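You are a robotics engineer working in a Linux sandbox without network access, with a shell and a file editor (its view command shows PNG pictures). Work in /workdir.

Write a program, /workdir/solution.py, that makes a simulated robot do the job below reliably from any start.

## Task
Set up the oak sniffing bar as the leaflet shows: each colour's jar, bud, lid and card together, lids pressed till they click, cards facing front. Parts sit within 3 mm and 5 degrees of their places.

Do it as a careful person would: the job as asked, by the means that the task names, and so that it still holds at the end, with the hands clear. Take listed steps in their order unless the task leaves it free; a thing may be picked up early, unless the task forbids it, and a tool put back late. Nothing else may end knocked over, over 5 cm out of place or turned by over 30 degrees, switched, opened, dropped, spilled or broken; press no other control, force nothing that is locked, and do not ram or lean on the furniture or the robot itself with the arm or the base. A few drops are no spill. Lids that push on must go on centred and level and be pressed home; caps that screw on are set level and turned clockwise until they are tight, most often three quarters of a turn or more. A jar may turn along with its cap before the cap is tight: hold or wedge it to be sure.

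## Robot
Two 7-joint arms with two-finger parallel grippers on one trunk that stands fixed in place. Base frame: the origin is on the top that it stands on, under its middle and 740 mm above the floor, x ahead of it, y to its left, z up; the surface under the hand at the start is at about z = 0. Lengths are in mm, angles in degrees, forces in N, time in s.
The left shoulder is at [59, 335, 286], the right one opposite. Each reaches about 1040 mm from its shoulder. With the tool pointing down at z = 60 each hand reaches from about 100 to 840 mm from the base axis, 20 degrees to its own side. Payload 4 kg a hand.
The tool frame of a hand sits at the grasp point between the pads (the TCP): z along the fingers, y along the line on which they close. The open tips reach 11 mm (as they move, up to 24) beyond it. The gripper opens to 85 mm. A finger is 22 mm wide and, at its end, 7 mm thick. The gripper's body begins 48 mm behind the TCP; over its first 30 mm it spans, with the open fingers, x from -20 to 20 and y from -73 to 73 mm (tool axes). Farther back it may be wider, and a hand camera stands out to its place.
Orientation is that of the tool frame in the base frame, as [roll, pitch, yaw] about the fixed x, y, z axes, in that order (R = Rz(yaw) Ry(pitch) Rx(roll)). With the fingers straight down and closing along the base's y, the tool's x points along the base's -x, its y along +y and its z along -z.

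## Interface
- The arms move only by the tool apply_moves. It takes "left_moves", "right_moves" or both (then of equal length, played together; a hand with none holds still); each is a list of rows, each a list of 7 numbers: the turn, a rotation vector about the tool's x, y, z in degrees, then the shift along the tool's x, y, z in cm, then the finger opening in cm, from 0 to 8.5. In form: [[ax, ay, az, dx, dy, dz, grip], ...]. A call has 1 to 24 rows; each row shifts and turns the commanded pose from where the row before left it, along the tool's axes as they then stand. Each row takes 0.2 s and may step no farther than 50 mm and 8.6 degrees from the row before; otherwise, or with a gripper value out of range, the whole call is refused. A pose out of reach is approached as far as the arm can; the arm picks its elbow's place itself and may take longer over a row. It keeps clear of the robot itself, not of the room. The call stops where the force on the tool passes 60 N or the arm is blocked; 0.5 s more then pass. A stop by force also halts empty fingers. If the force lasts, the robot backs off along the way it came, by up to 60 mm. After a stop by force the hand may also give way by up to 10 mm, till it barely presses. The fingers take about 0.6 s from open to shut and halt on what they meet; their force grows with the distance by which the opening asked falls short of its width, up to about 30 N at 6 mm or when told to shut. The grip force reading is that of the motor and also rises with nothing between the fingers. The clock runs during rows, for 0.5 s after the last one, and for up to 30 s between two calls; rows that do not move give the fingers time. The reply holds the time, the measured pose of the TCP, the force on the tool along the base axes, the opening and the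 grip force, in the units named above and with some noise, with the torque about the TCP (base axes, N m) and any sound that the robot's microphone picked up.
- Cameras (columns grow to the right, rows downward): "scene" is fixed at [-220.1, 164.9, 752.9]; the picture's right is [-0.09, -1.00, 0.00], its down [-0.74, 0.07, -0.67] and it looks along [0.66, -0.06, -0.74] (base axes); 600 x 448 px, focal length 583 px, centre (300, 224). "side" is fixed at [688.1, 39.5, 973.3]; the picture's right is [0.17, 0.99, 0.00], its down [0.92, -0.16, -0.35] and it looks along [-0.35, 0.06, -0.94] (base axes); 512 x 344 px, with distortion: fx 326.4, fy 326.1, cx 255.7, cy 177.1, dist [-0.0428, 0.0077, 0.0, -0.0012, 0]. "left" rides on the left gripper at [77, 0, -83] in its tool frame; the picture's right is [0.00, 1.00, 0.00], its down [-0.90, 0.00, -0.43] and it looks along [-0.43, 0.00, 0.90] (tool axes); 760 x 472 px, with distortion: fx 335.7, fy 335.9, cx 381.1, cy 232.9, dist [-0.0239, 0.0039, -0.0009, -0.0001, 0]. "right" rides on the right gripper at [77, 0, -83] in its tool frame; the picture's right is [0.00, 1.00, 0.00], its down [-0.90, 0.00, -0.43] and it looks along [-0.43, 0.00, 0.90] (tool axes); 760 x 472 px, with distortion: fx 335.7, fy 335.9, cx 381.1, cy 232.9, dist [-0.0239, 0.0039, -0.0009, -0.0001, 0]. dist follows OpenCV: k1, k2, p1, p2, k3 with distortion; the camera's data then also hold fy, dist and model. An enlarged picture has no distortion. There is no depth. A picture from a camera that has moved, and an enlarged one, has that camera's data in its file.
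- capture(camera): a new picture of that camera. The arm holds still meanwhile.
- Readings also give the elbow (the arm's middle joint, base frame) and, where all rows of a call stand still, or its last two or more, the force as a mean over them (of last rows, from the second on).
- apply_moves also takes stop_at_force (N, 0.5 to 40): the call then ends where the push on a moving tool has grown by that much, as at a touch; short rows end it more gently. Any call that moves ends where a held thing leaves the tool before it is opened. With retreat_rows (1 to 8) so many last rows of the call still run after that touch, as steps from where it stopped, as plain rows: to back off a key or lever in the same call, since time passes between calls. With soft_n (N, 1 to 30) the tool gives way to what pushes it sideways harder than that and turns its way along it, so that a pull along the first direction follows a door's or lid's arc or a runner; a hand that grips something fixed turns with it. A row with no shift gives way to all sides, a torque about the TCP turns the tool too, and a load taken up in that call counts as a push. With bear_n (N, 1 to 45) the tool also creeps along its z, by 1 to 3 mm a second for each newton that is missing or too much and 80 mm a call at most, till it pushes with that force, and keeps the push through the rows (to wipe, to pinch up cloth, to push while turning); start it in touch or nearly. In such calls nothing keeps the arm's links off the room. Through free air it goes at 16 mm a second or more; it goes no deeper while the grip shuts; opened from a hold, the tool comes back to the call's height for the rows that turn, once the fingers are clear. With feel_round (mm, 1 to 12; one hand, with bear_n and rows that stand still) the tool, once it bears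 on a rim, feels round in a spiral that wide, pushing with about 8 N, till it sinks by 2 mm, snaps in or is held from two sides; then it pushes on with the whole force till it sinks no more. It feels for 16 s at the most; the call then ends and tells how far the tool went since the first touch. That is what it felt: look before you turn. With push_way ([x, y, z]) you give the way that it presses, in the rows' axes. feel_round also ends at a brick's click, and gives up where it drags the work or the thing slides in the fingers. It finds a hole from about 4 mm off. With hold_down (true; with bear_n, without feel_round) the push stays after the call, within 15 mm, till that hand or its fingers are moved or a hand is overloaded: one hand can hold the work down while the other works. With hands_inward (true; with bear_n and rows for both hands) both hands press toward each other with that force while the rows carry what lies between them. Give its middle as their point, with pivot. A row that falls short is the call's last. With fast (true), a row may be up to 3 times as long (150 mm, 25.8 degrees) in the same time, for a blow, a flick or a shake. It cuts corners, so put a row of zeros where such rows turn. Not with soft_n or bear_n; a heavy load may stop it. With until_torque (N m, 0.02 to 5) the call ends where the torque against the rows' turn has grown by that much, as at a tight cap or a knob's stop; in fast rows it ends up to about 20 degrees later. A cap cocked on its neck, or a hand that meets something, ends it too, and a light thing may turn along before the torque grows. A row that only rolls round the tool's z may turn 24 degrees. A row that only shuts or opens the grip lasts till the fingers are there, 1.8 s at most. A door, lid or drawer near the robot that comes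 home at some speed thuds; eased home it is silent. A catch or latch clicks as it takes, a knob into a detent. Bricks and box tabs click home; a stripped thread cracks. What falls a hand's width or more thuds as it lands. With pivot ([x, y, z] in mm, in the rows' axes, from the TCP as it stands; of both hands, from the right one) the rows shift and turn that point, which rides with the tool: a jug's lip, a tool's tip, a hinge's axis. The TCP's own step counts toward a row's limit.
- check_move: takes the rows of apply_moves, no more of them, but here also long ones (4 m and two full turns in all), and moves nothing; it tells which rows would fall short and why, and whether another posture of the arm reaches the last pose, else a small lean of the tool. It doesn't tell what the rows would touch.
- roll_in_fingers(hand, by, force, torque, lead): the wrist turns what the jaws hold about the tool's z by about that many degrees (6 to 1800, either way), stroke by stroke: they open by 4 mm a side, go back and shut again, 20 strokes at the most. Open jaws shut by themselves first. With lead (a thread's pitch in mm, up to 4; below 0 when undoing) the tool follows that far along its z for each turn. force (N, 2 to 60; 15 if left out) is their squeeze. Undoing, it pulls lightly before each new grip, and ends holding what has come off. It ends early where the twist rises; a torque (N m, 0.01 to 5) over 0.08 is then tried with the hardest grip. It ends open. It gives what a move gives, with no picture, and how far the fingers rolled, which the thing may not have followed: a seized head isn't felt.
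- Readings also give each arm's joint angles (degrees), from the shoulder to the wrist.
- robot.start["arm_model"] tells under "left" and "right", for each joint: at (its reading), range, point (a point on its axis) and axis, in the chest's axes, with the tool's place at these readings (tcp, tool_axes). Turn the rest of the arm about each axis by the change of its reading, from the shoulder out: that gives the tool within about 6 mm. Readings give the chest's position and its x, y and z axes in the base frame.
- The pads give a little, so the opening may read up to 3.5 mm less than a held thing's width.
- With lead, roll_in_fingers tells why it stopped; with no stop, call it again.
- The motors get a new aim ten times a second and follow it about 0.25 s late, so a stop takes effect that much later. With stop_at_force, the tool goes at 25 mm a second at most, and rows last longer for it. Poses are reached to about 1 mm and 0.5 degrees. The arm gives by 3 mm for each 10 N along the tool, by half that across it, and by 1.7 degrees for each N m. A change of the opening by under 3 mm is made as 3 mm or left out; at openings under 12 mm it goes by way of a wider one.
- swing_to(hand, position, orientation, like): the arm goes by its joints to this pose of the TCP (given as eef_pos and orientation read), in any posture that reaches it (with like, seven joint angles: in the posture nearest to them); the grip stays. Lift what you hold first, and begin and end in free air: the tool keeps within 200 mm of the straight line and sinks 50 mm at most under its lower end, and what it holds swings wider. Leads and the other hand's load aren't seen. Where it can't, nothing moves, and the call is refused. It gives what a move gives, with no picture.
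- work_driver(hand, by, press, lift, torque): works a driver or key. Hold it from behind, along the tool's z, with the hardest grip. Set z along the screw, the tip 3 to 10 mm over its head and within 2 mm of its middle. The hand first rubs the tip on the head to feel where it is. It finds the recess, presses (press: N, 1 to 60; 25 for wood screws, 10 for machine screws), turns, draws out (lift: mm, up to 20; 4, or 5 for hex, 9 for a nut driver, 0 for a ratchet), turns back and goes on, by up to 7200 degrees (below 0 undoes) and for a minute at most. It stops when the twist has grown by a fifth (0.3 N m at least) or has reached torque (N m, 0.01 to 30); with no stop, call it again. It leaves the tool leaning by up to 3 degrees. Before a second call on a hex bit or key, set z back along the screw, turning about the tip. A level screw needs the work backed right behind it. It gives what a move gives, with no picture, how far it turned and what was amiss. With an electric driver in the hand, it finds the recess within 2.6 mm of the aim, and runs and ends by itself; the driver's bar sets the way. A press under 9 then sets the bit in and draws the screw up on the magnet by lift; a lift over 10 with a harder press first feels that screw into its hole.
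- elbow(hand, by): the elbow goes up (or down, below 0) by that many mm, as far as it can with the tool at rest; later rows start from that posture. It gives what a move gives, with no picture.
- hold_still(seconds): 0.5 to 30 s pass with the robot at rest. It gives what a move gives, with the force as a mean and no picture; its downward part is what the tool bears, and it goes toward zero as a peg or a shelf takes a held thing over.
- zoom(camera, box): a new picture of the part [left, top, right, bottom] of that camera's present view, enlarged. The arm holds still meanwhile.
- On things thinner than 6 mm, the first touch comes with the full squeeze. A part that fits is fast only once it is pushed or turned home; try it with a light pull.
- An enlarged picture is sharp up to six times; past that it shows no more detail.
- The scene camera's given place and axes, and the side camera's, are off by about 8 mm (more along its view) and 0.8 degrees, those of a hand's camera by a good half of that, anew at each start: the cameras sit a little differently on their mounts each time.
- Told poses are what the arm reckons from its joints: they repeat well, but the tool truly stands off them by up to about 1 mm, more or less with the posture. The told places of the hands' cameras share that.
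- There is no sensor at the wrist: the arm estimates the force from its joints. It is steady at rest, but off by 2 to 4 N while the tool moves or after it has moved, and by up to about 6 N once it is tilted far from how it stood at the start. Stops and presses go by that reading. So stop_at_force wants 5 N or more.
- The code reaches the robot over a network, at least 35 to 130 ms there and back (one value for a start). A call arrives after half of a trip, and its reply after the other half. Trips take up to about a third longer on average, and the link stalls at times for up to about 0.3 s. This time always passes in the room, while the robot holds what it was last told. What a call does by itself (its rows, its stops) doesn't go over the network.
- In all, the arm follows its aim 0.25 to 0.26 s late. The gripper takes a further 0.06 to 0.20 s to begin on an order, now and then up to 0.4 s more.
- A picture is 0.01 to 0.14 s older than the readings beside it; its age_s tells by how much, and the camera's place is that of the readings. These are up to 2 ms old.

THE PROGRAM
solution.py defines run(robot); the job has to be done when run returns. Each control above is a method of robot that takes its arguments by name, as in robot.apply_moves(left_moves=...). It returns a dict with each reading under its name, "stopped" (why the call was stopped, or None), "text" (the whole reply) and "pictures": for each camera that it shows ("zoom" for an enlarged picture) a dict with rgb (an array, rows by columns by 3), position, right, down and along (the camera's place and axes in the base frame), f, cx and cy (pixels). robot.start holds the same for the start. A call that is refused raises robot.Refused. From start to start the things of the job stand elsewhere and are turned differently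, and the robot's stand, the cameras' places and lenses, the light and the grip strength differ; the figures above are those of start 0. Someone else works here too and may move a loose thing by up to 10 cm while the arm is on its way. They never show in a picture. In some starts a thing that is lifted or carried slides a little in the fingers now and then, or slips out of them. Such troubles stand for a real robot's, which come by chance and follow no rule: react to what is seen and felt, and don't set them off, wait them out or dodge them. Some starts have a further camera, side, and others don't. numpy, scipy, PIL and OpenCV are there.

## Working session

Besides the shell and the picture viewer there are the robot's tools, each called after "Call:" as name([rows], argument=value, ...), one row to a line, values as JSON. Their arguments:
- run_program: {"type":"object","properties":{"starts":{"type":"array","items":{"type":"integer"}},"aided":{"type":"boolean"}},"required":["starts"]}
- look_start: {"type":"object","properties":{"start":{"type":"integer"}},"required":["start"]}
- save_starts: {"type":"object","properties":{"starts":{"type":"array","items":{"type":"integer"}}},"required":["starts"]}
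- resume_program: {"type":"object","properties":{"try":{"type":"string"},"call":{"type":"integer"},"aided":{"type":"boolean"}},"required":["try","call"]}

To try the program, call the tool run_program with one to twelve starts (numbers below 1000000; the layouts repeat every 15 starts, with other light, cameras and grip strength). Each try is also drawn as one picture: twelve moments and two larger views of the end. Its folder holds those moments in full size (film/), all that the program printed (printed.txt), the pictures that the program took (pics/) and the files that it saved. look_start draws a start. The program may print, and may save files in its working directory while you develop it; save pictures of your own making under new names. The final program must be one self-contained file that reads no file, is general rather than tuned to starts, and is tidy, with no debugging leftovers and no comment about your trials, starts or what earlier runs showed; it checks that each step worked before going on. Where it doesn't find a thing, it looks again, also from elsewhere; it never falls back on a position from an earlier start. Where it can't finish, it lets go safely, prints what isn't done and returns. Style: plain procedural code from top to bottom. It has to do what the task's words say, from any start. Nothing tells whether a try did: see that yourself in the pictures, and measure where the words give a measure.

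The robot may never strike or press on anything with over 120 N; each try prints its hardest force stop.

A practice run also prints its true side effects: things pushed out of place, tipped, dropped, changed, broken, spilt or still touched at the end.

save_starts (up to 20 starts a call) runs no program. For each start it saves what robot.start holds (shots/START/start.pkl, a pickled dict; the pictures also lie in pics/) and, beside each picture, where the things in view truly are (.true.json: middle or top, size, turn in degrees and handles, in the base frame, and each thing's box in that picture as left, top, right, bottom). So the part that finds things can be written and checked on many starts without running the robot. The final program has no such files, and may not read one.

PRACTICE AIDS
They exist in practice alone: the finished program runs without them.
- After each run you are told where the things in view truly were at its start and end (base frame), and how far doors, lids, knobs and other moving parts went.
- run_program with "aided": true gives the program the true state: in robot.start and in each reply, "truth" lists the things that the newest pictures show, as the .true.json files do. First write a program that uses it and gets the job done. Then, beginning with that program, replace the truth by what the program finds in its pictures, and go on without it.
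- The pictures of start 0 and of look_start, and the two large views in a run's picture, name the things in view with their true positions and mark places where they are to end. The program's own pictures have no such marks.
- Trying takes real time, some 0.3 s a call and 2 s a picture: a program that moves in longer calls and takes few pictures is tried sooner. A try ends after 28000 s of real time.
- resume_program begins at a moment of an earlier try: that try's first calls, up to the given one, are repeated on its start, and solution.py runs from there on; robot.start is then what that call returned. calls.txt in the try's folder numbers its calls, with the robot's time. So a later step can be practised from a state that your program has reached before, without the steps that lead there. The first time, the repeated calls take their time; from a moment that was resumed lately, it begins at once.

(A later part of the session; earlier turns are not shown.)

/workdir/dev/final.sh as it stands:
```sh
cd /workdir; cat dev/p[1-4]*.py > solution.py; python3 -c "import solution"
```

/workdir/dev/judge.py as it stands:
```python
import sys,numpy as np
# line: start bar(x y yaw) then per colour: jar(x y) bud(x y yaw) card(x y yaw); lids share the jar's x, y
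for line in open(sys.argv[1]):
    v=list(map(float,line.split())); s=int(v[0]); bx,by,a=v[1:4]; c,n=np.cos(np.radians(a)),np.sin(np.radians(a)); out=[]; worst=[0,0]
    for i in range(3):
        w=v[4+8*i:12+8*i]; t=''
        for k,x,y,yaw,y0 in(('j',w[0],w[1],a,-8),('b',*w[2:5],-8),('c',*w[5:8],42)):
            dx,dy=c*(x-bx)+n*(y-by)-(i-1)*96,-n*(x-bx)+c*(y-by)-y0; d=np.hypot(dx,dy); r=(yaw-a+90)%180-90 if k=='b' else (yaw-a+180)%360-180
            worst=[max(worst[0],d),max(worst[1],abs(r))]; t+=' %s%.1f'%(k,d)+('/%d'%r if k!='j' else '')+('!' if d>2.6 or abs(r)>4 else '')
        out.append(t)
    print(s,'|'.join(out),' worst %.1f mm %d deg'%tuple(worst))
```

```bash
cd /workdir; sh dev/final.sh; awk 'length>120' solution.py | head; mkdir -p dev/old6; cp dev/p[1-4]*.py dev/old6/; wc -l solution.py
```

```text
1359 solution.py
```

Call:
run_program(starts=[72,73,74,76,77,78,79,80,81,82,83,84])

```text
start 72: the program ran to its end; ended at 834 s after 621 calls; force stops 0; side effects: none; picture: runs/097_start72/film.png
truly, at the start (base frame, mm): oak jar bar middle [361.0, -114.0, 14.0], turned -36.0 degrees; green sniffing jar middle [79.0, -85.0, 26.0], turned -8.0 degrees; green bud middle [543.0, -400.0, 14.0], turned 29.0 degrees; green name card middle [594.0, -282.0, 63.0], turned -48.0 degrees; orange sniffing jar middle [185.0, 56.0, 26.0], turned -37.0 degrees; orange bud middle [483.0, -325.0, 14.0], turned 43.0 degrees; orange name card middle [623.0, -257.0, 63.0], turned -48.0 degrees; purple sniffing jar middle [154.0, -33.0, 26.0], turned -39.0 degrees; purple bud middle [513.0, -362.0, 14.0], turned 57.0 degrees; purple name card middle [566.0, -307.0, 63.0], turned -48.0 degrees; green lens lid middle [265.0, 129.0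, 8.0], turned -40.0 degrees; orange lens lid middle [66.0, 112.0, 8.0], turned -43.0 degrees; purple lens lid middle [134.0, 160.0, 8.0], turned -63.0 degrees; leaflet middle [588.0, 43.0, 133.0], turned -55.0 degrees; sample tray middle [513.0, -363.0, 4.0], turned -51.0 degrees; card holder middle [594.0, -283.0, 13.0], turned -48.0 degrees
truly, at the end (base frame, mm): oak jar bar middle [361.0, -114.0, 14.0], turned -36.0 degrees; green sniffing jar middle [280.0, -63.0, 41.0], turned 30.0 degrees; green bud middle [279.0, -62.0, 45.0], turned 145.0 degrees; green name card middle [309.0, -22.0, 73.0], turned -36.0 degrees; orange sniffing jar middle [357.0, -120.0, 41.0], turned -69.0 degrees; orange bud middle [357.0, -120.0, 45.0], turned -35.0 degrees; orange name card middle [387.0, -79.0, 73.0], turned -36.0 degrees; purple sniffing jar middle [434.0, -176.0, 41.0], turned 89.0 degrees; purple bud middle [435.0, -177.0, 45.0], turned -35.0 degrees; purple name card middle [464.0, -135.0, 73.0], turned -36.0 degrees; green lens lid middle [280.0, -63.0, 69.0], turned -76.0 degrees; orange lens lid middle [357.0, -120.0, 69.0], turned -4.0 degrees; purple lens lid middle [434.0, -176.0, 69.0], turned -99.0 degrees
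Trouble with the orange bud: it slips out of the fingers

start 73: the program ran to its end; ended at 1358 s after 1341 calls; force stops 0; side effects: none; picture: runs/097_start73/film.png
truly, at the start (base frame, mm): oak jar bar middle [296.0, -48.0, 14.0], turned -46.0 degrees; green sniffing jar middle [-10.0, 119.0, 26.0], turned -48.0 degrees; green bud middle [370.0, -366.0, 14.0], turned 49.0 degrees; green name card middle [643.0, -150.0, 63.0], turned -77.0 degrees; orange sniffing jar middle [154.0, 133.0, 26.0], turned -36.0 degrees; orange bud middle [288.0, -317.0, 14.0], turned 63.0 degrees; orange name card middle [680.0, -141.0, 63.0], turned -77.0 degrees; purple sniffing jar middle [120.0, -36.0, 26.0], turned -35.0 degrees; purple bud middle [329.0, -341.0, 14.0], turned 77.0 degrees; purple name card middle [606.0, -158.0, 63.0], turned -77.0 degrees; green lens lid middle [261.0, 213.0, 8.0], turned -49.0 degrees; orange lens lid middle [73.0, 225.0, 8.0], turned -50.0 degrees; purple lens lid middle [173.0, 267.0, 8.0], turned -31.0 degrees; leaflet middle [462.0, 225.0, 133.0], turned -47.0 degrees; sample tray middle [329.0, -341.0, 4.0], turned -31.0 degrees; card holder middle [642.0, -150.0, 13.0], turned -77.0 degrees
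truly, at the end (base frame, mm): oak jar bar middle [296.0, -48.0, 14.0], turned -46.0 degrees; green sniffing jar middle [224.0, 15.0, 41.0], turned -64.0 degrees; green bud middle [224.0, 16.0, 45.0], turned 131.0 degrees; green name card middle [260.0, 52.0, 73.0], turned -46.0 degrees; orange sniffing jar middle [290.0, -53.0, 41.0], turned -82.0 degrees; orange bud middle [289.0, -52.0, 44.0], turned 134.0 degrees; orange name card middle [327.0, -18.0, 73.0], turned -46.0 degrees; purple sniffing jar middle [357.0, -123.0, 41.0], turned 78.0 degrees; purple bud middle [356.0, -123.0, 45.0], turned 131.0 degrees; purple name card middle [394.0, -87.0, 73.0], turned -46.0 degrees; green lens lid middle [224.0, 15.0, 69.0], turned -96.0 degrees; orange lens lid middle [290.0, -53.0, 69.0], turned -97.0 degrees; purple lens lid middle [357.0, -123.0, 69.0], turned -33.0 degrees
Trouble with the green bud: it slips out of the fingers
Trouble with the orange bud: it slips out of the fingers
Trouble with the orange bud: it slips out of the fingers

start 74: the program ran to its end; ended at 911 s after 709 calls; force stops 0; side effects: none; picture: runs/097_start74/film.png
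truly, at the start (base frame, mm): oak jar bar middle [371.0, -55.0, 14.0], turned -30.0 degrees; green sniffing jar middle [71.0, -68.0, 26.0], turned -7.0 degrees; green bud middle [440.0, -396.0, 14.0], turned 36.0 degrees; green name card middle [592.0, -254.0, 63.0], turned -31.0 degrees; orange sniffing jar middle [188.0, 78.0, 26.0], turned -66.0 degrees; orange bud middle [372.0, -329.0, 14.0], turned 50.0 degrees; orange name card middle [611.0, -222.0, 63.0], turned -31.0 degrees; purple sniffing jar middle [126.0, -13.0, 26.0], turned -45.0 degrees; purple bud middle [406.0, -363.0, 14.0], turned 64.0 degrees; purple name card middle [572.0, -287.0, 63.0], turned -31.0 degrees; green lens lid middle [273.0, 157.0, 8.0], turned -43.0 degrees; orange lens lid middle [60.0, 125.0, 8.0], turned -74.0 degrees; purple lens lid middle [155.0, 179.0, 8.0], turned -69.0 degrees; leaflet middle [567.0, 105.0, 133.0], turned -40.0 degrees; sample tray middle [406.0, -363.0, 4.0], turned -44.0 degrees; card holder middle [591.0, -255.0, 13.0], turned -31.0 degrees
truly, at the end (base frame, mm): oak jar bar middle [371.0, -55.0, 14.0], turned -30.0 degrees; green sniffing jar middle [284.0, -13.0, 41.0], turned 123.0 degrees; green bud middle [284.0, -14.0, 45.0], turned 152.0 degrees; green name card middle [309.0, 31.0, 73.0], turned -30.0 degrees; orange sniffing jar middle [366.0, -62.0, 41.0], turned -94.0 degrees; orange bud middle [366.0, -63.0, 45.0], turned 152.0 degrees; orange name card middle [393.0, -18.0, 73.0], turned -30.0 degrees; purple sniffing jar middle [450.0, -109.0, 41.0], turned -89.0 degrees; purple bud middle [449.0, -109.0, 45.0], turned 150.0 degrees; purple name card middle [476.0, -66.0, 73.0], turned -31.0 degrees; green lens lid middle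 [284.0, -13.0, 69.0], turned 167.0 degrees; orange lens lid middle [366.0, -62.0, 69.0], turned 136.0 degrees; purple lens lid middle [450.0, -109.0, 69.0], turned -99.0 degrees
Trouble with the green bud: it slips out of the fingers

start 76: the program ran to its end; ended at 842 s after 658 calls; force stops 0; side effects: none; picture: runs/097_start76/film.png
truly, at the start (base frame, mm): oak jar bar middle [340.0, -18.0, 14.0], turned -20.0 degrees; green sniffing jar middle [48.0, 102.0, 26.0], turned -55.0 degrees; green bud middle [416.0, -390.0, 14.0], turned 56.0 degrees; green name card middle [544.0, -236.0, 63.0], turned -75.0 degrees; orange sniffing jar middle [146.0, 86.0, 26.0], turned -26.0 degrees; orange bud middle [328.0, -351.0, 14.0], turned 70.0 degrees; orange name card middle [580.0, -227.0, 63.0], turned -75.0 degrees; purple sniffing jar middle [130.0, -114.0, 26.0], turned -61.0 degrees; purple bud middle [372.0, -371.0, 14.0], turned 84.0 degrees; purple name card middle [507.0, -246.0, 63.0], turned -75.0 degrees; green lens lid middle [205.0, 165.0, 8.0], turned -62.0 degrees; orange lens lid middle [112.0, 182.0, 8.0], turned -45.0 degrees; purple lens lid middle [184.0, 311.0, 8.0], turned -40.0 degrees; leaflet middle [510.0, 179.0, 133.0], turned -50.0 degrees; card holder middle [542.0, -237.0, 13.0], turned -75.0 degrees; sample tray middle [372.0, -371.0, 4.0], turned -24.0 degrees
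truly, at the end (base frame, mm): oak jar bar middle [340.0, -18.0, 14.0], turned -20.0 degrees; green sniffing jar middle [247.0, 7.0, 41.0], turned 2.0 degrees; green bud middle [246.0, 6.0, 45.0], turned 159.0 degrees; green name card middle [265.0, 55.0, 73.0], turned -20.0 degrees; orange sniffing jar middle [338.0, -25.0, 41.0], turned 164.0 degrees; orange bud middle [339.0, -26.0, 45.0], turned 161.0 degrees; orange name card middle [354.0, 23.0, 73.0], turned -20.0 degrees; purple sniffing jar middle [429.0, -57.0, 41.0], turned -94.0 degrees; purple bud middle [429.0, -57.0, 45.0], turned 160.0 degrees; purple name card middle [445.0, -9.0, 73.0], turned -20.0 degrees; green lens lid middle [247.0, 7.0, 69.0], turned -82.0 degrees; orange lens lid middle [338.0, -25.0, 69.0], turned -124.0 degrees; purple lens lid middle [429.0, -57.0, 69.0], turned -60.0 degrees

start 77: the program ran to its end; ended at 831 s after 611 calls; force stops 0; side effects: none; picture: runs/097_start77/film.png
truly, at the start (base frame, mm): oak jar bar middle [354.0, -40.0, 14.0], turned -24.0 degrees; green sniffing jar middle [17.0, 147.0, 26.0], turned -73.0 degrees; green bud middle [490.0, -410.0, 14.0], turned -3.0 degrees; green name card middle [572.0, -171.0, 63.0], turned -51.0 degrees; orange sniffing jar middle [135.0, 88.0, 26.0], turned -44.0 degrees; orange bud middle [477.0, -315.0, 14.0], turned 11.0 degrees; orange name card middle [601.0, -147.0, 63.0], turned -51.0 degrees; purple sniffing jar middle [86.0, -65.0, 26.0], turned -77.0 degrees; purple bud middle [483.0, -362.0, 14.0], turned 25.0 degrees; purple name card middle [542.0, -195.0, 63.0], turned -51.0 degrees; green lens lid middle [215.0, 190.0, 8.0], turned -72.0 degrees; orange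 lens lid middle [93.0, 190.0, 8.0], turned -38.0 degrees; purple lens lid middle [294.0, 261.0, 8.0], turned -67.0 degrees; sample tray middle [483.0, -362.0, 4.0], turned -83.0 degrees; card holder middle [571.0, -172.0, 13.0], turned -51.0 degrees; leaflet middle [554.0, 116.0, 133.0], turned -44.0 degrees
truly, at the end (base frame, mm): oak jar bar middle [354.0, -40.0, 14.0], turned -24.0 degrees; green sniffing jar middle [264.0, -7.0, 41.0], turned -172.0 degrees; green bud middle [264.0, -7.0, 45.0], turned 155.0 degrees; green name card middle [284.0, 39.0, 73.0], turned -24.0 degrees; orange sniffing jar middle [351.0, -47.0, 41.0], turned -68.0 degrees; orange bud middle [351.0, -48.0, 45.0], turned 156.0 degrees; orange name card middle [372.0, 0.0, 73.0], turned -24.0 degrees; purple sniffing jar middle [439.0, -88.0, 41.0], turned -71.0 degrees; purple bud middle [438.0, -88.0, 45.0], turned 155.0 degrees; purple name card middle [460.0, -40.0, 73.0], turned -24.0 degrees; green lens lid middle [264.0, -7.0, 69.0], turned -97.0 degrees; orange lens lid middle [351.0, -47.0, 69.0], turned -122.0 degrees; purple lens lid middle [439.0, -88.0, 69.0], turned -77.0 degrees

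start 78: the program ran to its end; ended at 1037 s after 722 calls; force stops 0; side effects: none; picture: runs/097_start78/film.png
truly, at the start (base frame, mm): oak jar bar middle [302.0, -53.0, 14.0], turned -64.0 degrees; green sniffing jar middle [-6.0, 116.0, 26.0], turned -29.0 degrees; green bud middle [336.0, -415.0, 14.0], turned 14.0 degrees; green name card middle [528.0, -175.0, 63.0], turned -9.0 degrees; orange sniffing jar middle [136.0, 130.0, 26.0], turned -39.0 degrees; orange bud middle [297.0, -327.0, 14.0], turned 28.0 degrees; orange name card middle [534.0, -138.0, 63.0], turned -9.0 degrees; purple sniffing jar middle [93.0, -53.0, 26.0], turned -45.0 degrees; purple bud middle [316.0, -371.0, 14.0], turned 42.0 degrees; purple name card middle [522.0, -213.0, 63.0], turned -9.0 degrees; green lens lid middle [297.0, 169.0, 8.0], turned -51.0 degrees; orange lens lid middle [53.0, 188.0, 8.0], turned -53.0 degrees; purple lens lid middle [150.0, 260.0, 8.0], turned -56.0 degrees; leaflet middle [509.0, 195.0, 133.0], turned -49.0 degrees; card holder middle [528.0, -177.0, 13.0], turned -9.0 degrees; sample tray middle [316.0, -371.0, 4.0], turned -66.0 degrees
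truly, at the end (base frame, mm): oak jar bar middle [302.0, -53.0, 14.0], turned -64.0 degrees; green sniffing jar middle [252.0, 30.0, 41.0], turned 60.0 degrees; green bud middle [252.0, 29.0, 45.0], turned 117.0 degrees; green name card middle [298.0, 52.0, 73.0], turned -64.0 degrees; orange sniffing jar middle [296.0, -56.0, 41.0], turned -133.0 degrees; orange bud middle [295.0, -58.0, 45.0], turned 122.0 degrees; orange name card middle [342.0, -34.0, 73.0], turned -64.0 degrees; purple sniffing jar middle [338.0, -143.0, 41.0], turned -107.0 degrees; purple bud middle [335.0, -144.0, 45.0], turned 121.0 degrees; purple name card middle [384.0, -120.0, 73.0], turned -64.0 degrees; green lens lid middle [252.0, 30.0, 69.0], turned 141.0 degrees; orange lens lid middle [296.0, -56.0, 69.0], turned -71.0 degrees; purple lens lid middle [338.0, -143.0, 69.0], turned -90.0 degrees
Trouble with the green bud: it slips out of the fingers
Trouble with the purple bud: it is not seen in its jar

start 79: the program ran to its end; ended at 938 s after 685 calls; force stops 0; side effects: none; picture: runs/097_start79/film.png
truly, at the start (base frame, mm): oak jar bar middle [343.0, -86.0, 14.0], turned -39.0 degrees; green sniffing jar middle [40.0, 129.0, 26.0], turned -5.0 degrees; green bud middle [453.0, -451.0, 14.0], turned 39.0 degrees; green name card middle [514.0, -233.0, 63.0], turned -52.0 degrees; orange sniffing jar middle [195.0, 110.0, 26.0], turned -53.0 degrees; orange bud middle [381.0, -388.0, 14.0], turned 53.0 degrees; orange name card middle [544.0, -210.0, 63.0], turned -52.0 degrees; purple sniffing jar middle [109.0, 2.0, 26.0], turned -68.0 degrees; purple bud middle [417.0, -420.0, 14.0], turned 67.0 degrees; purple name card middle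 [484.0, -256.0, 63.0], turned -52.0 degrees; green lens lid middle [299.0, 180.0, 8.0], turned -68.0 degrees; orange lens lid middle [129.0, 158.0, 8.0], turned -45.0 degrees; purple lens lid middle [181.0, 226.0, 8.0], turned -70.0 degrees; leaflet middle [602.0, 49.0, 133.0], turned -53.0 degrees; sample tray middle [417.0, -420.0, 4.0], turned -41.0 degrees; card holder middle [513.0, -234.0, 13.0], turned -52.0 degrees
truly, at the end (base frame, mm): oak jar bar middle [343.0, -86.0, 14.0], turned -39.0 degrees; green sniffing jar middle [264.0, -32.0, 41.0], turned -1.0 degrees; green bud middle [264.0, -32.0, 45.0], turned 141.0 degrees; green name card middle [295.0, 8.0, 73.0], turned -39.0 degrees; orange sniffing jar middle [339.0, -92.0, 41.0], turned -166.0 degrees; orange bud middle [338.0, -92.0, 45.0], turned -36.0 degrees; orange name card middle [371.0, -52.0, 73.0], turned -39.0 degrees; purple sniffing jar middle [413.0, -152.0, 41.0], turned 28.0 degrees; purple bud middle [414.0, -152.0, 45.0], turned -39.0 degrees; purple name card middle [445.0, -112.0, 73.0], turned -39.0 degrees; green lens lid middle [264.0, -32.0, 69.0], turned -92.0 degrees; orange lens lid middle [339.0, -92.0, 69.0], turned -129.0 degrees; purple lens lid middle [413.0, -152.0, 69.0], turned 131.0 degrees
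Trouble with the green bud: it slips out of the fingers
Trouble with the purple card: it has slipped out of the fingers

start 80: the program ran to its end; ended at 787 s after 633 calls; force stops 0; side effects: none; picture: runs/097_start80/film.png
truly, at the start (base frame, mm): oak jar bar middle [322.0, -47.0, 14.0], turned -56.0 degrees; green sniffing jar middle [20.0, 129.0, 26.0], turned -65.0 degrees; green bud middle [326.0, -326.0, 14.0], turned 74.0 degrees; green name card middle [527.0, -223.0, 63.0], turned -58.0 degrees; orange sniffing jar middle [172.0, 96.0, 26.0], turned -53.0 degrees; orange bud middle [231.0, -316.0, 14.0], turned 88.0 degrees; orange name card middle [560.0, -203.0, 63.0], turned -58.0 degrees; purple sniffing jar middle [72.0, -127.0, 26.0], turned -48.0 degrees; purple bud middle [279.0, -321.0, 14.0], turned 102.0 degrees; purple name card middle [495.0, -244.0, 63.0], turned -58.0 degrees; green lens lid middle [258.0, 179.0, 8.0], turned -44.0 degrees; orange lens lid middle [86.0, 202.0, 8.0], turned -66.0 degrees; purple lens lid middle [178.0, 244.0, 8.0], turned -28.0 degrees; leaflet middle [606.0, 100.0, 133.0], turned -47.0 degrees; card holder middle [526.0, -224.0, 13.0], turned -58.0 degrees; sample tray middle [279.0, -321.0, 4.0], turned -6.0 degrees
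truly, at the end (base frame, mm): oak jar bar middle [322.0, -47.0, 14.0], turned -56.0 degrees; green sniffing jar middle [261.0, 27.0, 41.0], turned -120.0 degrees; green bud middle [261.0, 28.0, 45.0], turned 124.0 degrees; green name card middle [304.0, 56.0, 73.0], turned -56.0 degrees; orange sniffing jar middle [315.0, -51.0, 41.0], turned -79.0 degrees; orange bud middle [316.0, -50.0, 45.0], turned 127.0 degrees; orange name card middle [358.0, -22.0, 73.0], turned -56.0 degrees; purple sniffing jar middle [370.0, -130.0, 41.0], turned -135.0 degrees; purple bud middle [369.0, -129.0, 45.0], turned 125.0 degrees; purple name card middle [413.0, -102.0, 73.0], turned -56.0 degrees; green lens lid middle [261.0, 27.0, 69.0], turned -85.0 degrees; orange lens lid middle [315.0, -51.0, 69.0], turned -106.0 degrees; purple lens lid middle [370.0, -130.0, 69.0], turned -68.0 degrees

start 81: the program ran to its end; ended at 745 s after 582 calls; force stops 0; side effects: none; picture: runs/097_start81/film.png
truly, at the start (base frame, mm): oak jar bar middle [342.0, -66.0, 14.0], turned -50.0 degrees; green sniffing jar middle [16.0, 133.0, 26.0], turned -60.0 degrees; green bud middle [423.0, -354.0, 14.0], turned 38.0 degrees; green name card middle [567.0, -270.0, 63.0], turned -58.0 degrees; orange sniffing jar middle [141.0, 97.0, 26.0], turned -78.0 degrees; orange bud middle [352.0, -290.0, 14.0], turned 52.0 degrees; orange name card middle [599.0, -249.0, 63.0], turned -58.0 degrees; purple sniffing jar middle [77.0, -125.0, 26.0], turned -6.0 degrees; purple bud middle [387.0, -322.0, 14.0], turned 66.0 degrees; purple name card middle [535.0, -290.0, 63.0], turned -58.0 degrees; green lens lid middle [303.0, 240.0, 8.0], turned -63.0 degrees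; orange lens lid middle [213.0, 181.0, 8.0], turned -69.0 degrees; purple lens lid middle [182.0, 319.0, 8.0], turned -29.0 degrees; sample tray middle [387.0, -322.0, 4.0], turned -42.0 degrees; leaflet middle [550.0, 85.0, 133.0], turned -36.0 degrees; card holder middle [566.0, -270.0, 13.0], turned -58.0 degrees
truly, at the end (base frame, mm): oak jar bar middle [342.0, -66.0, 14.0], turned -50.0 degrees; green sniffing jar middle [273.0, 2.0, 41.0], turned -125.0 degrees; green bud middle [272.0, 1.0, 45.0], turned 131.0 degrees; green name card middle [313.0, 35.0, 73.0], turned -50.0 degrees; orange sniffing jar middle [335.0, -71.0, 41.0], turned 127.0 degrees; orange bud middle [334.0, -73.0, 45.0], turned 132.0 degrees; orange name card middle [374.0, -38.0, 73.0], turned -50.0 degrees; purple sniffing jar middle [398.0, -145.0, 41.0], turned 18.0 degrees; purple bud middle [397.0, -145.0, 45.0], turned 130.0 degrees; purple name card middle [438.0, -112.0, 73.0], turned -50.0 degrees; green lens lid middle [273.0, 2.0, 69.0], turned -98.0 degrees; orange lens lid middle [335.0, -71.0, 69.0], turned -119.0 degrees; purple lens lid middle [398.0, -145.0, 69.0], turned -78.0 degrees

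start 82: the program ran to its end; ended at 815 s after 964 calls; force stops 0; side effects: none; picture: runs/097_start82/film.png
truly, at the start (base frame, mm): oak jar bar middle [442.0, 55.0, 14.0], turned -76.0 degrees; green sniffing jar middle [206.0, 356.0, 26.0], turned -114.0 degrees; green bud middle [259.0, -323.0, 14.0], turned -6.0 degrees; green name card middle [500.0, -216.0, 63.0], turned -76.0 degrees; orange sniffing jar middle [403.0, 293.0, 26.0], turned -96.0 degrees; orange bud middle [252.0, -228.0, 14.0], turned 8.0 degrees; orange name card middle [537.0, -207.0, 63.0], turned -76.0 degrees; purple sniffing jar middle [292.0, 244.0, 26.0], turned -84.0 degrees; purple bud middle [255.0, -275.0, 14.0], turned 22.0 degrees; purple name card middle [463.0, -225.0, 63.0], turned -76.0 degrees; green lens lid middle [491.0, 287.0, 8.0], turned -85.0 degrees; orange lens lid middle [348.0, 370.0, 8.0], turned -76.0 degrees; purple lens lid middle [552.0, 377.0, 8.0], turned -113.0 degrees; leaflet middle [695.0, 92.0, 133.0], turned -87.0 degrees; card holder middle [499.0, -216.0, 13.0], turned -76.0 degrees; sample tray middle [255.0, -276.0, 4.0], turned -86.0 degrees
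truly, at the end (base frame, mm): oak jar bar middle [442.0, 55.0, 14.0], turned -76.0 degrees; green sniffing jar middle [412.0, 147.0, 41.0], turned 169.0 degrees; green bud middle [412.0, 146.0, 45.0], turned 104.0 degrees; green name card middle [461.0, 158.0, 73.0], turned -76.0 degrees; orange sniffing jar middle [434.0, 54.0, 41.0], turned -142.0 degrees; orange bud middle [434.0, 54.0, 45.0], turned 103.0 degrees; orange name card middle [484.0, 65.0, 73.0], turned -76.0 degrees; purple sniffing jar middle [458.0, -40.0, 41.0], turned 65.0 degrees; purple bud middle [458.0, -41.0, 45.0], turned 104.0 degrees; purple name card middle [507.0, -27.0, 73.0], turned -76.0 degrees; green lens lid middle [412.0, 147.0, 69.0], turned -130.0 degrees; orange lens lid middle [434.0, 54.0, 69.0], turned -122.0 degrees; purple lens lid middle [458.0, -40.0, 69.0], turned -159.0 degrees; stock carton middle [400.0, -670.0, 45.0], turned -93.0 degrees
Trouble with the purple lid: no hand finds a clear way there

start 83: the program ran to its end; ended at 890 s after 622 calls; force stops 0; side effects: none; picture: runs/097_start83/film.png
truly, at the start (base frame, mm): oak jar bar middle [292.0, -77.0, 14.0], turned -37.0 degrees; green sniffing jar middle [2.0, 148.0, 26.0], turned -65.0 degrees; green bud middle [388.0, -388.0, 14.0], turned 32.0 degrees; green name card middle [525.0, -196.0, 63.0], turned -51.0 degrees; orange sniffing jar middle [144.0, 124.0, 26.0], turned -32.0 degrees; orange bud middle [324.0, -317.0, 14.0], turned 46.0 degrees; orange name card middle [554.0, -172.0, 63.0], turned -51.0 degrees; purple sniffing jar middle [37.0, -88.0, 26.0], turned -38.0 degrees; purple bud middle [356.0, -353.0, 14.0], turned 60.0 degrees; purple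 name card middle [495.0, -219.0, 63.0], turned -51.0 degrees; green lens lid middle [234.0, 192.0, 8.0], turned -53.0 degrees; orange lens lid middle [64.0, 91.0, 8.0], turned -52.0 degrees; purple lens lid middle [75.0, 203.0, 8.0], turned -27.0 degrees; leaflet middle [520.0, 172.0, 133.0], turned -51.0 degrees; card holder middle [524.0, -196.0, 13.0], turned -51.0 degrees; sample tray middle [356.0, -353.0, 4.0], turned -48.0 degrees
truly, at the end (base frame, mm): oak jar bar middle [292.0, -77.0, 14.0], turned -37.0 degrees; green sniffing jar middle [210.0, -26.0, 41.0], turned -70.0 degrees; green bud middle [210.0, -26.0, 45.0], turned 144.0 degrees; green name card middle [241.0, 15.0, 73.0], turned -37.0 degrees; orange sniffing jar middle [288.0, -83.0, 41.0], turned -174.0 degrees; orange bud middle [288.0, -85.0, 45.0], turned -35.0 degrees; orange name card middle [318.0, -43.0, 73.0], turned -37.0 degrees; purple sniffing jar middle [364.0, -141.0, 41.0], turned 74.0 degrees; purple bud middle [364.0, -141.0, 45.0], turned -35.0 degrees; purple name card middle [395.0, -100.0, 73.0], turned -37.0 degrees; green lens lid middle [210.0, -26.0, 69.0], turned -90.0 degrees; orange lens lid middle [288.0, -83.0, 69.0], turned 17.0 degrees; purple lens lid middle [364.0, -141.0, 69.0], turned -33.0 degrees

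start 84: the program ran to its end; ended at 809 s after 599 calls; force stops 0; side effects: none; picture: runs/097_start84/film.png
truly, at the start (base frame, mm): oak jar bar middle [360.0, -47.0, 14.0], turned -48.0 degrees; green sniffing jar middle [54.0, 110.0, 26.0], turned -51.0 degrees; green bud middle [476.0, -345.0, 14.0], turned 47.0 degrees; green name card middle [560.0, -210.0, 63.0], turned -51.0 degrees; orange sniffing jar middle [179.0, 91.0, 26.0], turned -41.0 degrees; orange bud middle [395.0, -293.0, 14.0], turned 61.0 degrees; orange name card middle [589.0, -186.0, 63.0], turned -51.0 degrees; purple sniffing jar middle [134.0, -54.0, 26.0], turned -52.0 degrees; purple bud middle [436.0, -319.0, 14.0], turned 75.0 degrees; purple name card middle [530.0, -234.0, 63.0], turned -51.0 degrees; green lens lid middle [247.0, 203.0, 8.0], turned -49.0 degrees; orange lens lid middle [123.0, 156.0, 8.0], turned -65.0 degrees; purple lens lid middle [191.0, 319.0, 8.0], turned -23.0 degrees; leaflet middle [550.0, 138.0, 133.0], turned -49.0 degrees; sample tray middle [435.0, -319.0, 4.0], turned -33.0 degrees; card holder middle [559.0, -211.0, 13.0], turned -51.0 degrees
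truly, at the end (base frame, mm): oak jar bar middle [360.0, -47.0, 14.0], turned -48.0 degrees; green sniffing jar middle [289.0, 19.0, 41.0], turned -69.0 degrees; green bud middle [289.0, 19.0, 45.0], turned 133.0 degrees; green name card middle [328.0, 53.0, 73.0], turned -48.0 degrees; orange sniffing jar middle [354.0, -52.0, 41.0], turned -45.0 degrees; orange bud middle [353.0, -52.0, 45.0], turned 135.0 degrees; orange name card middle [391.0, -17.0, 73.0], turned -48.0 degrees; purple sniffing jar middle [419.0, -123.0, 41.0], turned -128.0 degrees; purple bud middle [418.0, -122.0, 45.0], turned 133.0 degrees; purple name card middle [457.0, -89.0, 73.0], turned -48.0 degrees; green lens lid middle [289.0, 19.0, 69.0], turned -97.0 degrees; orange lens lid middle [354.0, -52.0, 69.0], turned -112.0 degrees; purple lens lid middle [419.0, -123.0, 69.0], turned -71.0 degrees
```

```bash
cd /workdir; cat > dev/e097.txt <<'E'
72 361 -114 -36 280 -63 279 -62 145 309 -22 -36 357 -120 357 -120 -35 387 -79 -36 434 -176 435 -177 -35 464 -135 -36
73 296 -48 -46 224 15 224 16 131 260 52 -46 290 -53 289 -52 134 327 -18 -46 357 -123 356 -123 131 394 -87 -46
74 371 -55 -30 284 -13 284 -14 152 309 31 -30 366 -62 366 -63 152 393 -18 -30 450 -109 449 -109 150 476 -66 -31
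76 340 -18 -20 247 7 246 6 159 265 55 -20 338 -25 339 -26 161 354 23 -20 429 -57 429 -57 160 445 -9 -20
77 354 -40 -24 264 -7 264 -7 155 284 39 -24 351 -47 351 -48 156 372 0 -24 439 -88 438 -88 155 460 -40 -24
78 302 -53 -64 252 30 252 29 117 298 52 -64 296 -56 295 -58 122 342 -34 -64 338 -143 335 -144 121 384 -120 -64
79 343 -86 -39 264 -32 264 -32 141 295 8 -39 339 -92 338 -92 -36 371 -52 -39 413 -152 414 -152 -39 445 -112 -39
80 322 -47 -56 261 27 261 28 124 304 56 -56 315 -51 316 -50 127 358 -22 -56 370 -130 369 -129 125 413 -102 -56
81 342 -66 -50 273 2 272 1 131 313 35 -50 335 -71 334 -73 132 374 -38 -50 398 -145 397 -145 130 438 -112 -50
82 442 55 -76 412 147 412 146 104 461 158 -76 434 54 434 54 103 484 65 -76 458 -40 458 -41 104 507 -27 -76
83 292 -77 -37 210 -26 210 -26 144 241 15 -37 288 -83 288 -85 -35 318 -43 -37 364 -141 364 -141 -35 395 -100 -37
84 360 -47 -48 289 19 289 19 133 328 53 -48 354 -52 353 -52 135 391 -17 -48 419 -123 418 -122 133 457 -89 -48
E
python3 dev/judge.py dev/e097.txt; for s in 73 78 82; do awk '{print $4}' runs/097_start$s/calls.txt | sort | uniq -c | tr '\n' ' '; echo; done; ls runs/097_start78/pics | grep zoom; ls runs/097_start73/pics | grep -c png
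```

```text
72  j1.7 b2.1/1 c1.9/0| j0.8 b0.8/1 c1.7/0| j0.9 b1.0/1 c1.6/0  worst 2.1 mm 1 deg
73  j0.7 b0.7/-3 c1.8/0| j0.6 b2.0/0 c1.1/0| j0.4 b1.0/-3 c1.4/0  worst 2.0 mm 3 deg
74  j0.9 b0.2/2 c1.6/0| j1.0 b1.5/2 c1.2/0| j0.9 b1.5/0 c1.1/-1  worst 1.6 mm 2 deg
76  j0.3 b1.7/-1 c1.1/0| j0.9 b1.8/1 c1.6/0| j2.0 b2.0/0 c2.4/0  worst 2.4 mm 1 deg
77  j1.6 b1.6/-1 c1.7/0| j0.4 b0.7/0 c1.9/0| j1.7 b1.7/-1 c1.4/0  worst 1.9 mm 1 deg
78  j0.8 b1.1/1 c0.5/0| j1.3 b1.5/6! c2.3/0| j1.1 b2.2/5! c2.3/0  worst 2.3 mm 6 deg
79  j0.7 b0.7/0 c1.0/0| j1.1 b0.2/3 c2.1/0| j0.8 b1.6/0 c2.0/0  worst 2.1 mm 3 deg
80  j1.3 b0.7/0 c0.9/0| j0.6 b1.6/3 c1.9/0| j1.4 b2.1/1 c2.7/0!  worst 2.7 mm 3 deg
81  j1.2 b2.6/1 c0.7/0| j0.9 b2.6/2! c1.0/0| j0.5 b0.7/0 c2.2/0  worst 2.6 mm 2 deg
82  j1.3 b1.0/0 c1.5/0| j1.0 b1.0/-1 c1.3/0| j0.5 b1.1/0 c1.4/0  worst 1.5 mm 1 deg
83  j0.6 b0.6/1 c0.8/0| j0.9 b1.8/2 c0.9/0| j0.2 b0.2/2 c1.6/0  worst 1.8 mm 2 deg
84  j0.8 b0.8/1 c1.2/0| j0.4 b1.1/3 c1.9/0| j1.0 b1.7/1 c2.0/0  worst 2.0 mm 3 deg
    678 apply_moves     137 capture     502 check_move       6 hold_still       8 swing_to      10 zoom 
    501 apply_moves     123 capture      83 check_move       5 hold_still       2 swing_to       8 zoom 
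    393 apply_moves     104 capture     453 check_move       3 hold_still       3 swing_to       5 zoom 
441_zoom.json
441_zoom.png
453_zoom.json
453_zoom.png
457_zoom.json
457_zoom.png
468_zoom.json
468_zoom.png
472_zoom.json
472_zoom.png
485_zoom.json
485_zoom.png
498_zoom.json
498_zoom.png
510_zoom.json
510_zoom.png
151
```

```bash
cd /workdir; python3 - <<'E'
import cv2,numpy as np
ims=[cv2.resize(cv2.imread(f'runs/097_start78/pics/{n}_zoom.png'),(390,390)) for n in (441,453,457,468,472,485,498,510)]
cv2.imwrite('dev/m2.png',np.vstack([np.hstack(ims[:4]),np.hstack(ims[4:])]))
E
cat > /tmp/peek.py <<'E'
def run(robot):
    for t in robot.capture(camera='scene')['truth']:
        if 'bud' in t['name']: print(t['name'],t['centre'],t['yaw'],t['tilt'])
E
cp /tmp/peek.py solution.py
```

```text
(no output)
```

View /workdir/dev/m2.png

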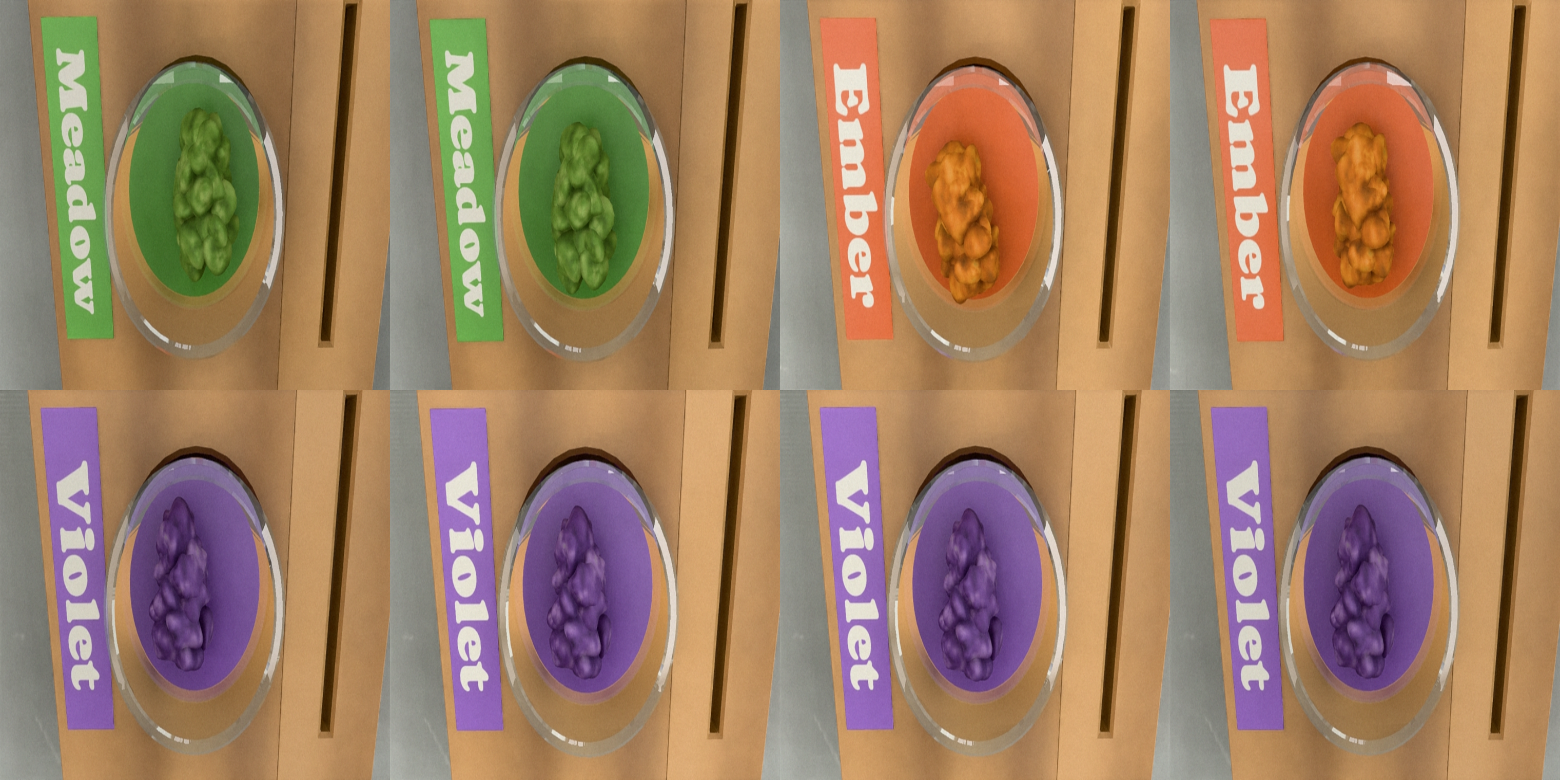

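Call:
resume_program(try="097_start78", call=510, aided=true)

```text
start 78: the program ran to its end; ended at 758 s after 1 calls; force stops 0; side effects: sb lid orange is still touched; picture: runs/098_start78/film.png
truly, at the start (base frame, mm): oak jar bar middle [302.0, -53.0, 14.0], turned -64.0 degrees; green sniffing jar middle [-6.0, 116.0, 26.0], turned -29.0 degrees; green bud middle [336.0, -415.0, 14.0], turned 14.0 degrees; green name card middle [528.0, -175.0, 63.0], turned -9.0 degrees; orange sniffing jar middle [136.0, 130.0, 26.0], turned -39.0 degrees; orange bud middle [297.0, -327.0, 14.0], turned 28.0 degrees; orange name card middle [534.0, -138.0, 63.0], turned -9.0 degrees; purple sniffing jar middle [93.0, -53.0, 26.0], turned -45.0 degrees; purple bud middle [316.0, -371.0, 14.0], turned 42.0 degrees; purple name card middle [522.0, -213.0, 63.0], turned -9.0 degrees; green lens lid middle [297.0, 169.0, 8.0], turned -51.0 degrees; orange lens lid middle [53.0, 188.0, 8.0], turned -53.0 degrees; purple lens lid middle [150.0, 260.0, 8.0], turned -56.0 degrees; leaflet middle [509.0, 195.0, 133.0], turned -49.0 degrees; card holder middle [528.0, -177.0, 13.0], turned -9.0 degrees; sample tray middle [316.0, -371.0, 4.0], turned -66.0 degrees
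truly, at the end (base frame, mm): oak jar bar middle [302.0, -53.0, 14.0], turned -64.0 degrees; green sniffing jar middle [252.0, 30.0, 41.0], turned 60.0 degrees; green bud middle [252.0, 29.0, 45.0], turned 117.0 degrees; green name card middle [528.0, -175.0, 63.0], turned -9.0 degrees; orange sniffing jar middle [296.0, -56.0, 41.0], turned -133.0 degrees; orange bud middle [295.0, -58.0, 45.0], turned 122.0 degrees; orange name card middle [534.0, -138.0, 63.0], turned -9.0 degrees; purple sniffing jar middle [339.0, -143.0, 41.0], turned -107.0 degrees; purple bud middle [336.0, -144.0, 45.0], turned 121.0 degrees; purple name card middle [522.0, -213.0, 63.0], turned -9.0 degrees; green lens lid middle [252.0, 30.0, 69.0], turned 141.0 degrees; orange lens lid middle [53.0, 188.0, 49.0], turned -53.0 degrees; purple lens lid middle [150.0, 260.0, 8.0], turned -56.0 degrees
green bud [252.0, 29.0, 45.0] 117.0 0
orange bud [295.0, -58.0, 45.0] 122.0 120
purple bud [336.0, -144.0, 45.0] 121.0 120
```

```bash
cd /workdir; sh dev/final.sh; ls -la pics | head; ls runs/00[1-6]*/pics/*zoom*.png 2>/dev/null | head -30; ls dev/*.png /tmp/*.png 2>/dev/null
```

```text
total 8
drwxr-xr-x 2 agent agent 4096 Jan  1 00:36 .
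drwxr-xr-x 7 agent agent 4096 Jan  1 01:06 ..
runs/002_start0/pics/001_zoom.png
runs/002_start0/pics/002_zoom.png
runs/002_start0/pics/003_zoom.png
runs/002_start0/pics/004_zoom.png
runs/002_start0/pics/005_zoom.png
runs/002_start0/pics/006_zoom.png
runs/002_start0/pics/007_zoom.png
runs/002_start0/pics/008_zoom.png
runs/002_start0/pics/009_zoom.png
runs/002_start0/pics/010_zoom.png
runs/003_start14/pics/001_zoom.png
runs/003_start14/pics/002_zoom.png
runs/003_start14/pics/003_zoom.png
runs/003_start14/pics/004_zoom.png
runs/003_start14/pics/005_zoom.png
runs/003_start14/pics/006_zoom.png
runs/003_start6/pics/001_zoom.png
runs/003_start6/pics/002_zoom.png
runs/003_start6/pics/003_zoom.png
runs/003_start6/pics/004_zoom.png
runs/003_start6/pics/005_zoom.png
runs/003_start6/pics/006_zoom.png
/tmp/a.png
/tmp/o.png
dev/m1.png
dev/m2.png
```

```bash
cd /workdir; python3 - <<'E'
import cv2,numpy as np,glob
F=sorted(glob.glob('runs/002_start0/pics/*zoom.png'))+sorted(glob.glob('runs/003_start14/pics/*zoom.png'))
ims=[cv2.resize(cv2.imread(f),(300,224),interpolation=cv2.INTER_AREA) for f in F]
cv2.imwrite('dev/m2.png',np.vstack([np.hstack(ims[i:i+4]) for i in range(0,16,4)]))
E
```

```text
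(no output)
```

View /workdir/dev/m2.png

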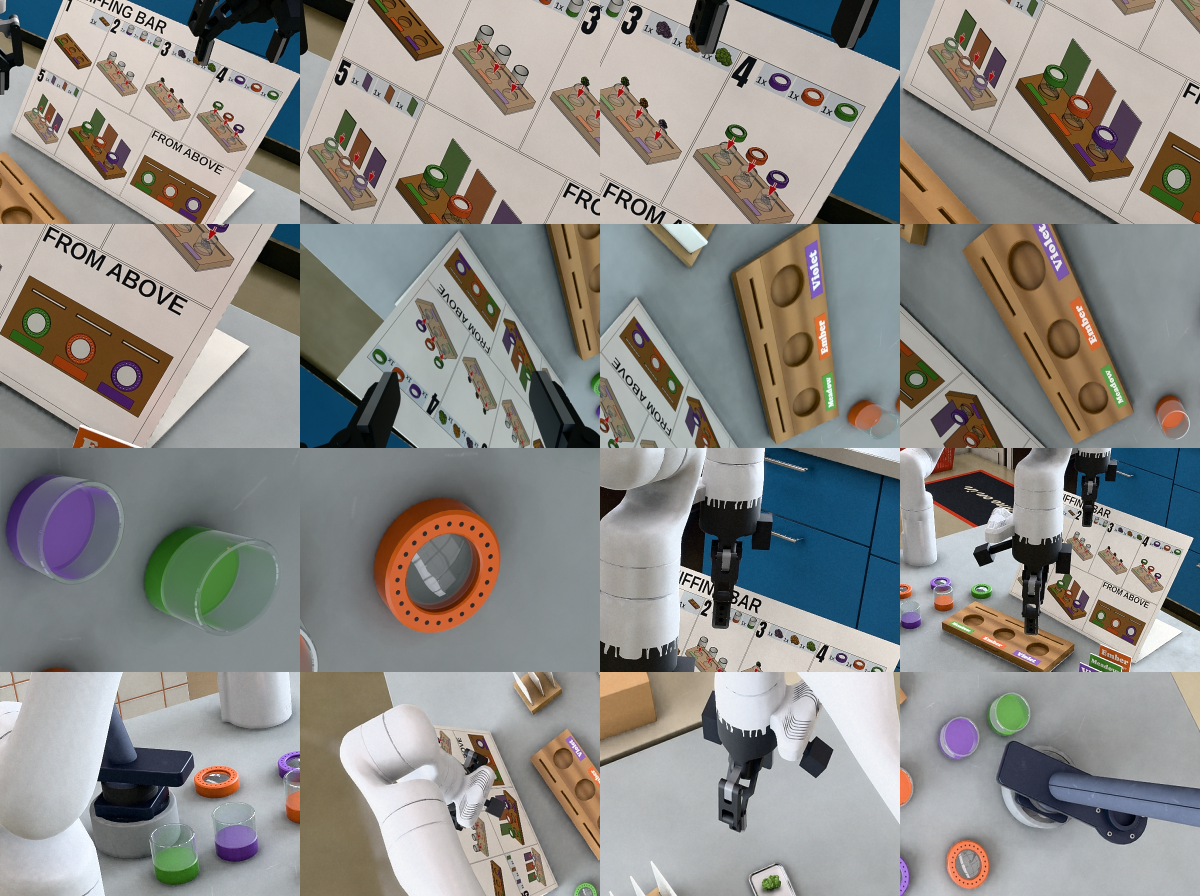

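```bash
cd /workdir; cat > solution.py <<'E'
import numpy as np, cv2
from scipy.spatial.transform import Rotation as R
def run(robot):
    T={t['name']:t for t in robot.start['truth']}; L=T['leaflet']
    Rz=R.from_euler('z',L['yaw'],degrees=True).as_matrix(); Rx=R.from_euler('x',63,degrees=True).as_matrix(); F=Rz@Rx
    o=np.array([*L['centre'][:2],0])+Rz@[0,-96.5,0]; p=o+F@[48,205,0]
    cam=p+F@[0,0,210]
    best=None
    C=np.array([[0,1,0],[-.9,0,-.43],[-.43,0,.9]]).T
    for turn in (0,180,90,-90):
        W=F@np.diag([1,-1,-1])@R.from_euler('z',turn,degrees=True).as_matrix(); M=R.from_matrix(W@C.T); pos=cam-M.as_matrix()@[77,0,-83]
        for h in ('left','right'):
            try:
                robot.swing_to(hand=h,position=pos.tolist(),orientation=M.as_euler('xyz',degrees=True).tolist())
                print(turn,h); robot.capture(camera=h); robot.zoom(camera=h,box=[290,150,470,330]); return
            except robot.Refused as e: print(str(e)[:60])
E
```

```text
(no output)
```

Call:
run_program(starts=[7], aided=true)

```text
start 7: the program ran to its end; ended at 6 s after 3 calls; force stops 0; side effects: none; picture: runs/099_start7/film.png
truly, at the start (base frame, mm): oak jar bar middle [442.0, 55.0, 14.0], turned -76.0 degrees; green sniffing jar middle [206.0, 356.0, 26.0], turned -114.0 degrees; green bud middle [259.0, -323.0, 14.0], turned -6.0 degrees; green name card middle [500.0, -216.0, 63.0], turned -76.0 degrees; orange sniffing jar middle [403.0, 293.0, 26.0], turned -96.0 degrees; orange bud middle [252.0, -228.0, 14.0], turned 8.0 degrees; orange name card middle [537.0, -207.0, 63.0], turned -76.0 degrees; purple sniffing jar middle [292.0, 244.0, 26.0], turned -84.0 degrees; purple bud middle [255.0, -275.0, 14.0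], turned 22.0 degrees; purple name card middle [463.0, -225.0, 63.0], turned -76.0 degrees; green lens lid middle [491.0, 287.0, 8.0], turned -85.0 degrees; orange lens lid middle [348.0, 370.0, 8.0], turned -76.0 degrees; purple lens lid middle [552.0, 377.0, 8.0], turned -113.0 degrees; leaflet middle [695.0, 92.0, 133.0], turned -87.0 degrees; card holder middle [499.0, -216.0, 13.0], turned -76.0 degrees; sample tray middle [255.0, -276.0, 4.0], turned -86.0 degrees
truly, at the end (base frame, mm): oak jar bar middle [442.0, 55.0, 14.0], turned -76.0 degrees; green sniffing jar middle [206.0, 356.0, 26.0], turned -114.0 degrees; green bud middle [259.0, -323.0, 14.0], turned -6.0 degrees; green name card middle [500.0, -216.0, 63.0], turned -76.0 degrees; orange sniffing jar middle [403.0, 293.0, 26.0], turned -96.0 degrees; orange bud middle [252.0, -228.0, 14.0], turned 8.0 degrees; orange name card middle [537.0, -207.0, 63.0], turned -76.0 degrees; purple sniffing jar middle [292.0, 244.0, 26.0], turned -84.0 degrees; purple bud middle [255.0, -275.0, 14.0], turned 22.0 degrees; purple name card middle [463.0, -225.0, 63.0], turned -76.0 degrees; green lens lid middle [491.0, 287.0, 8.0], turned -85.0 degrees; orange lens lid middle [348.0, 370.0, 8.0], turned -76.0 degrees; purple lens lid middle [552.0, 377.0, 8.0], turned -113.0 degrees; leaflet middle [695.0, 92.0, 133.0], turned -87.0 degrees; card holder middle [499.0, -216.0, 13.0], turned -76.0 degrees; sample tray middle [255.0, -276.0, 4.0], turned -86.0 degrees
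0 left
```

```bash
cd /workdir; sh dev/final.sh; ls runs/099_start7/pics; cp runs/099_start7/pics/*zoom.png dev/m2.png
```

```text
000_left.json
000_left.png
000_right.json
000_right.png
000_scene.json
000_scene.png
000_side.json
000_side.png
003_left.json
003_left.png
004_zoom.json
004_zoom.png
```

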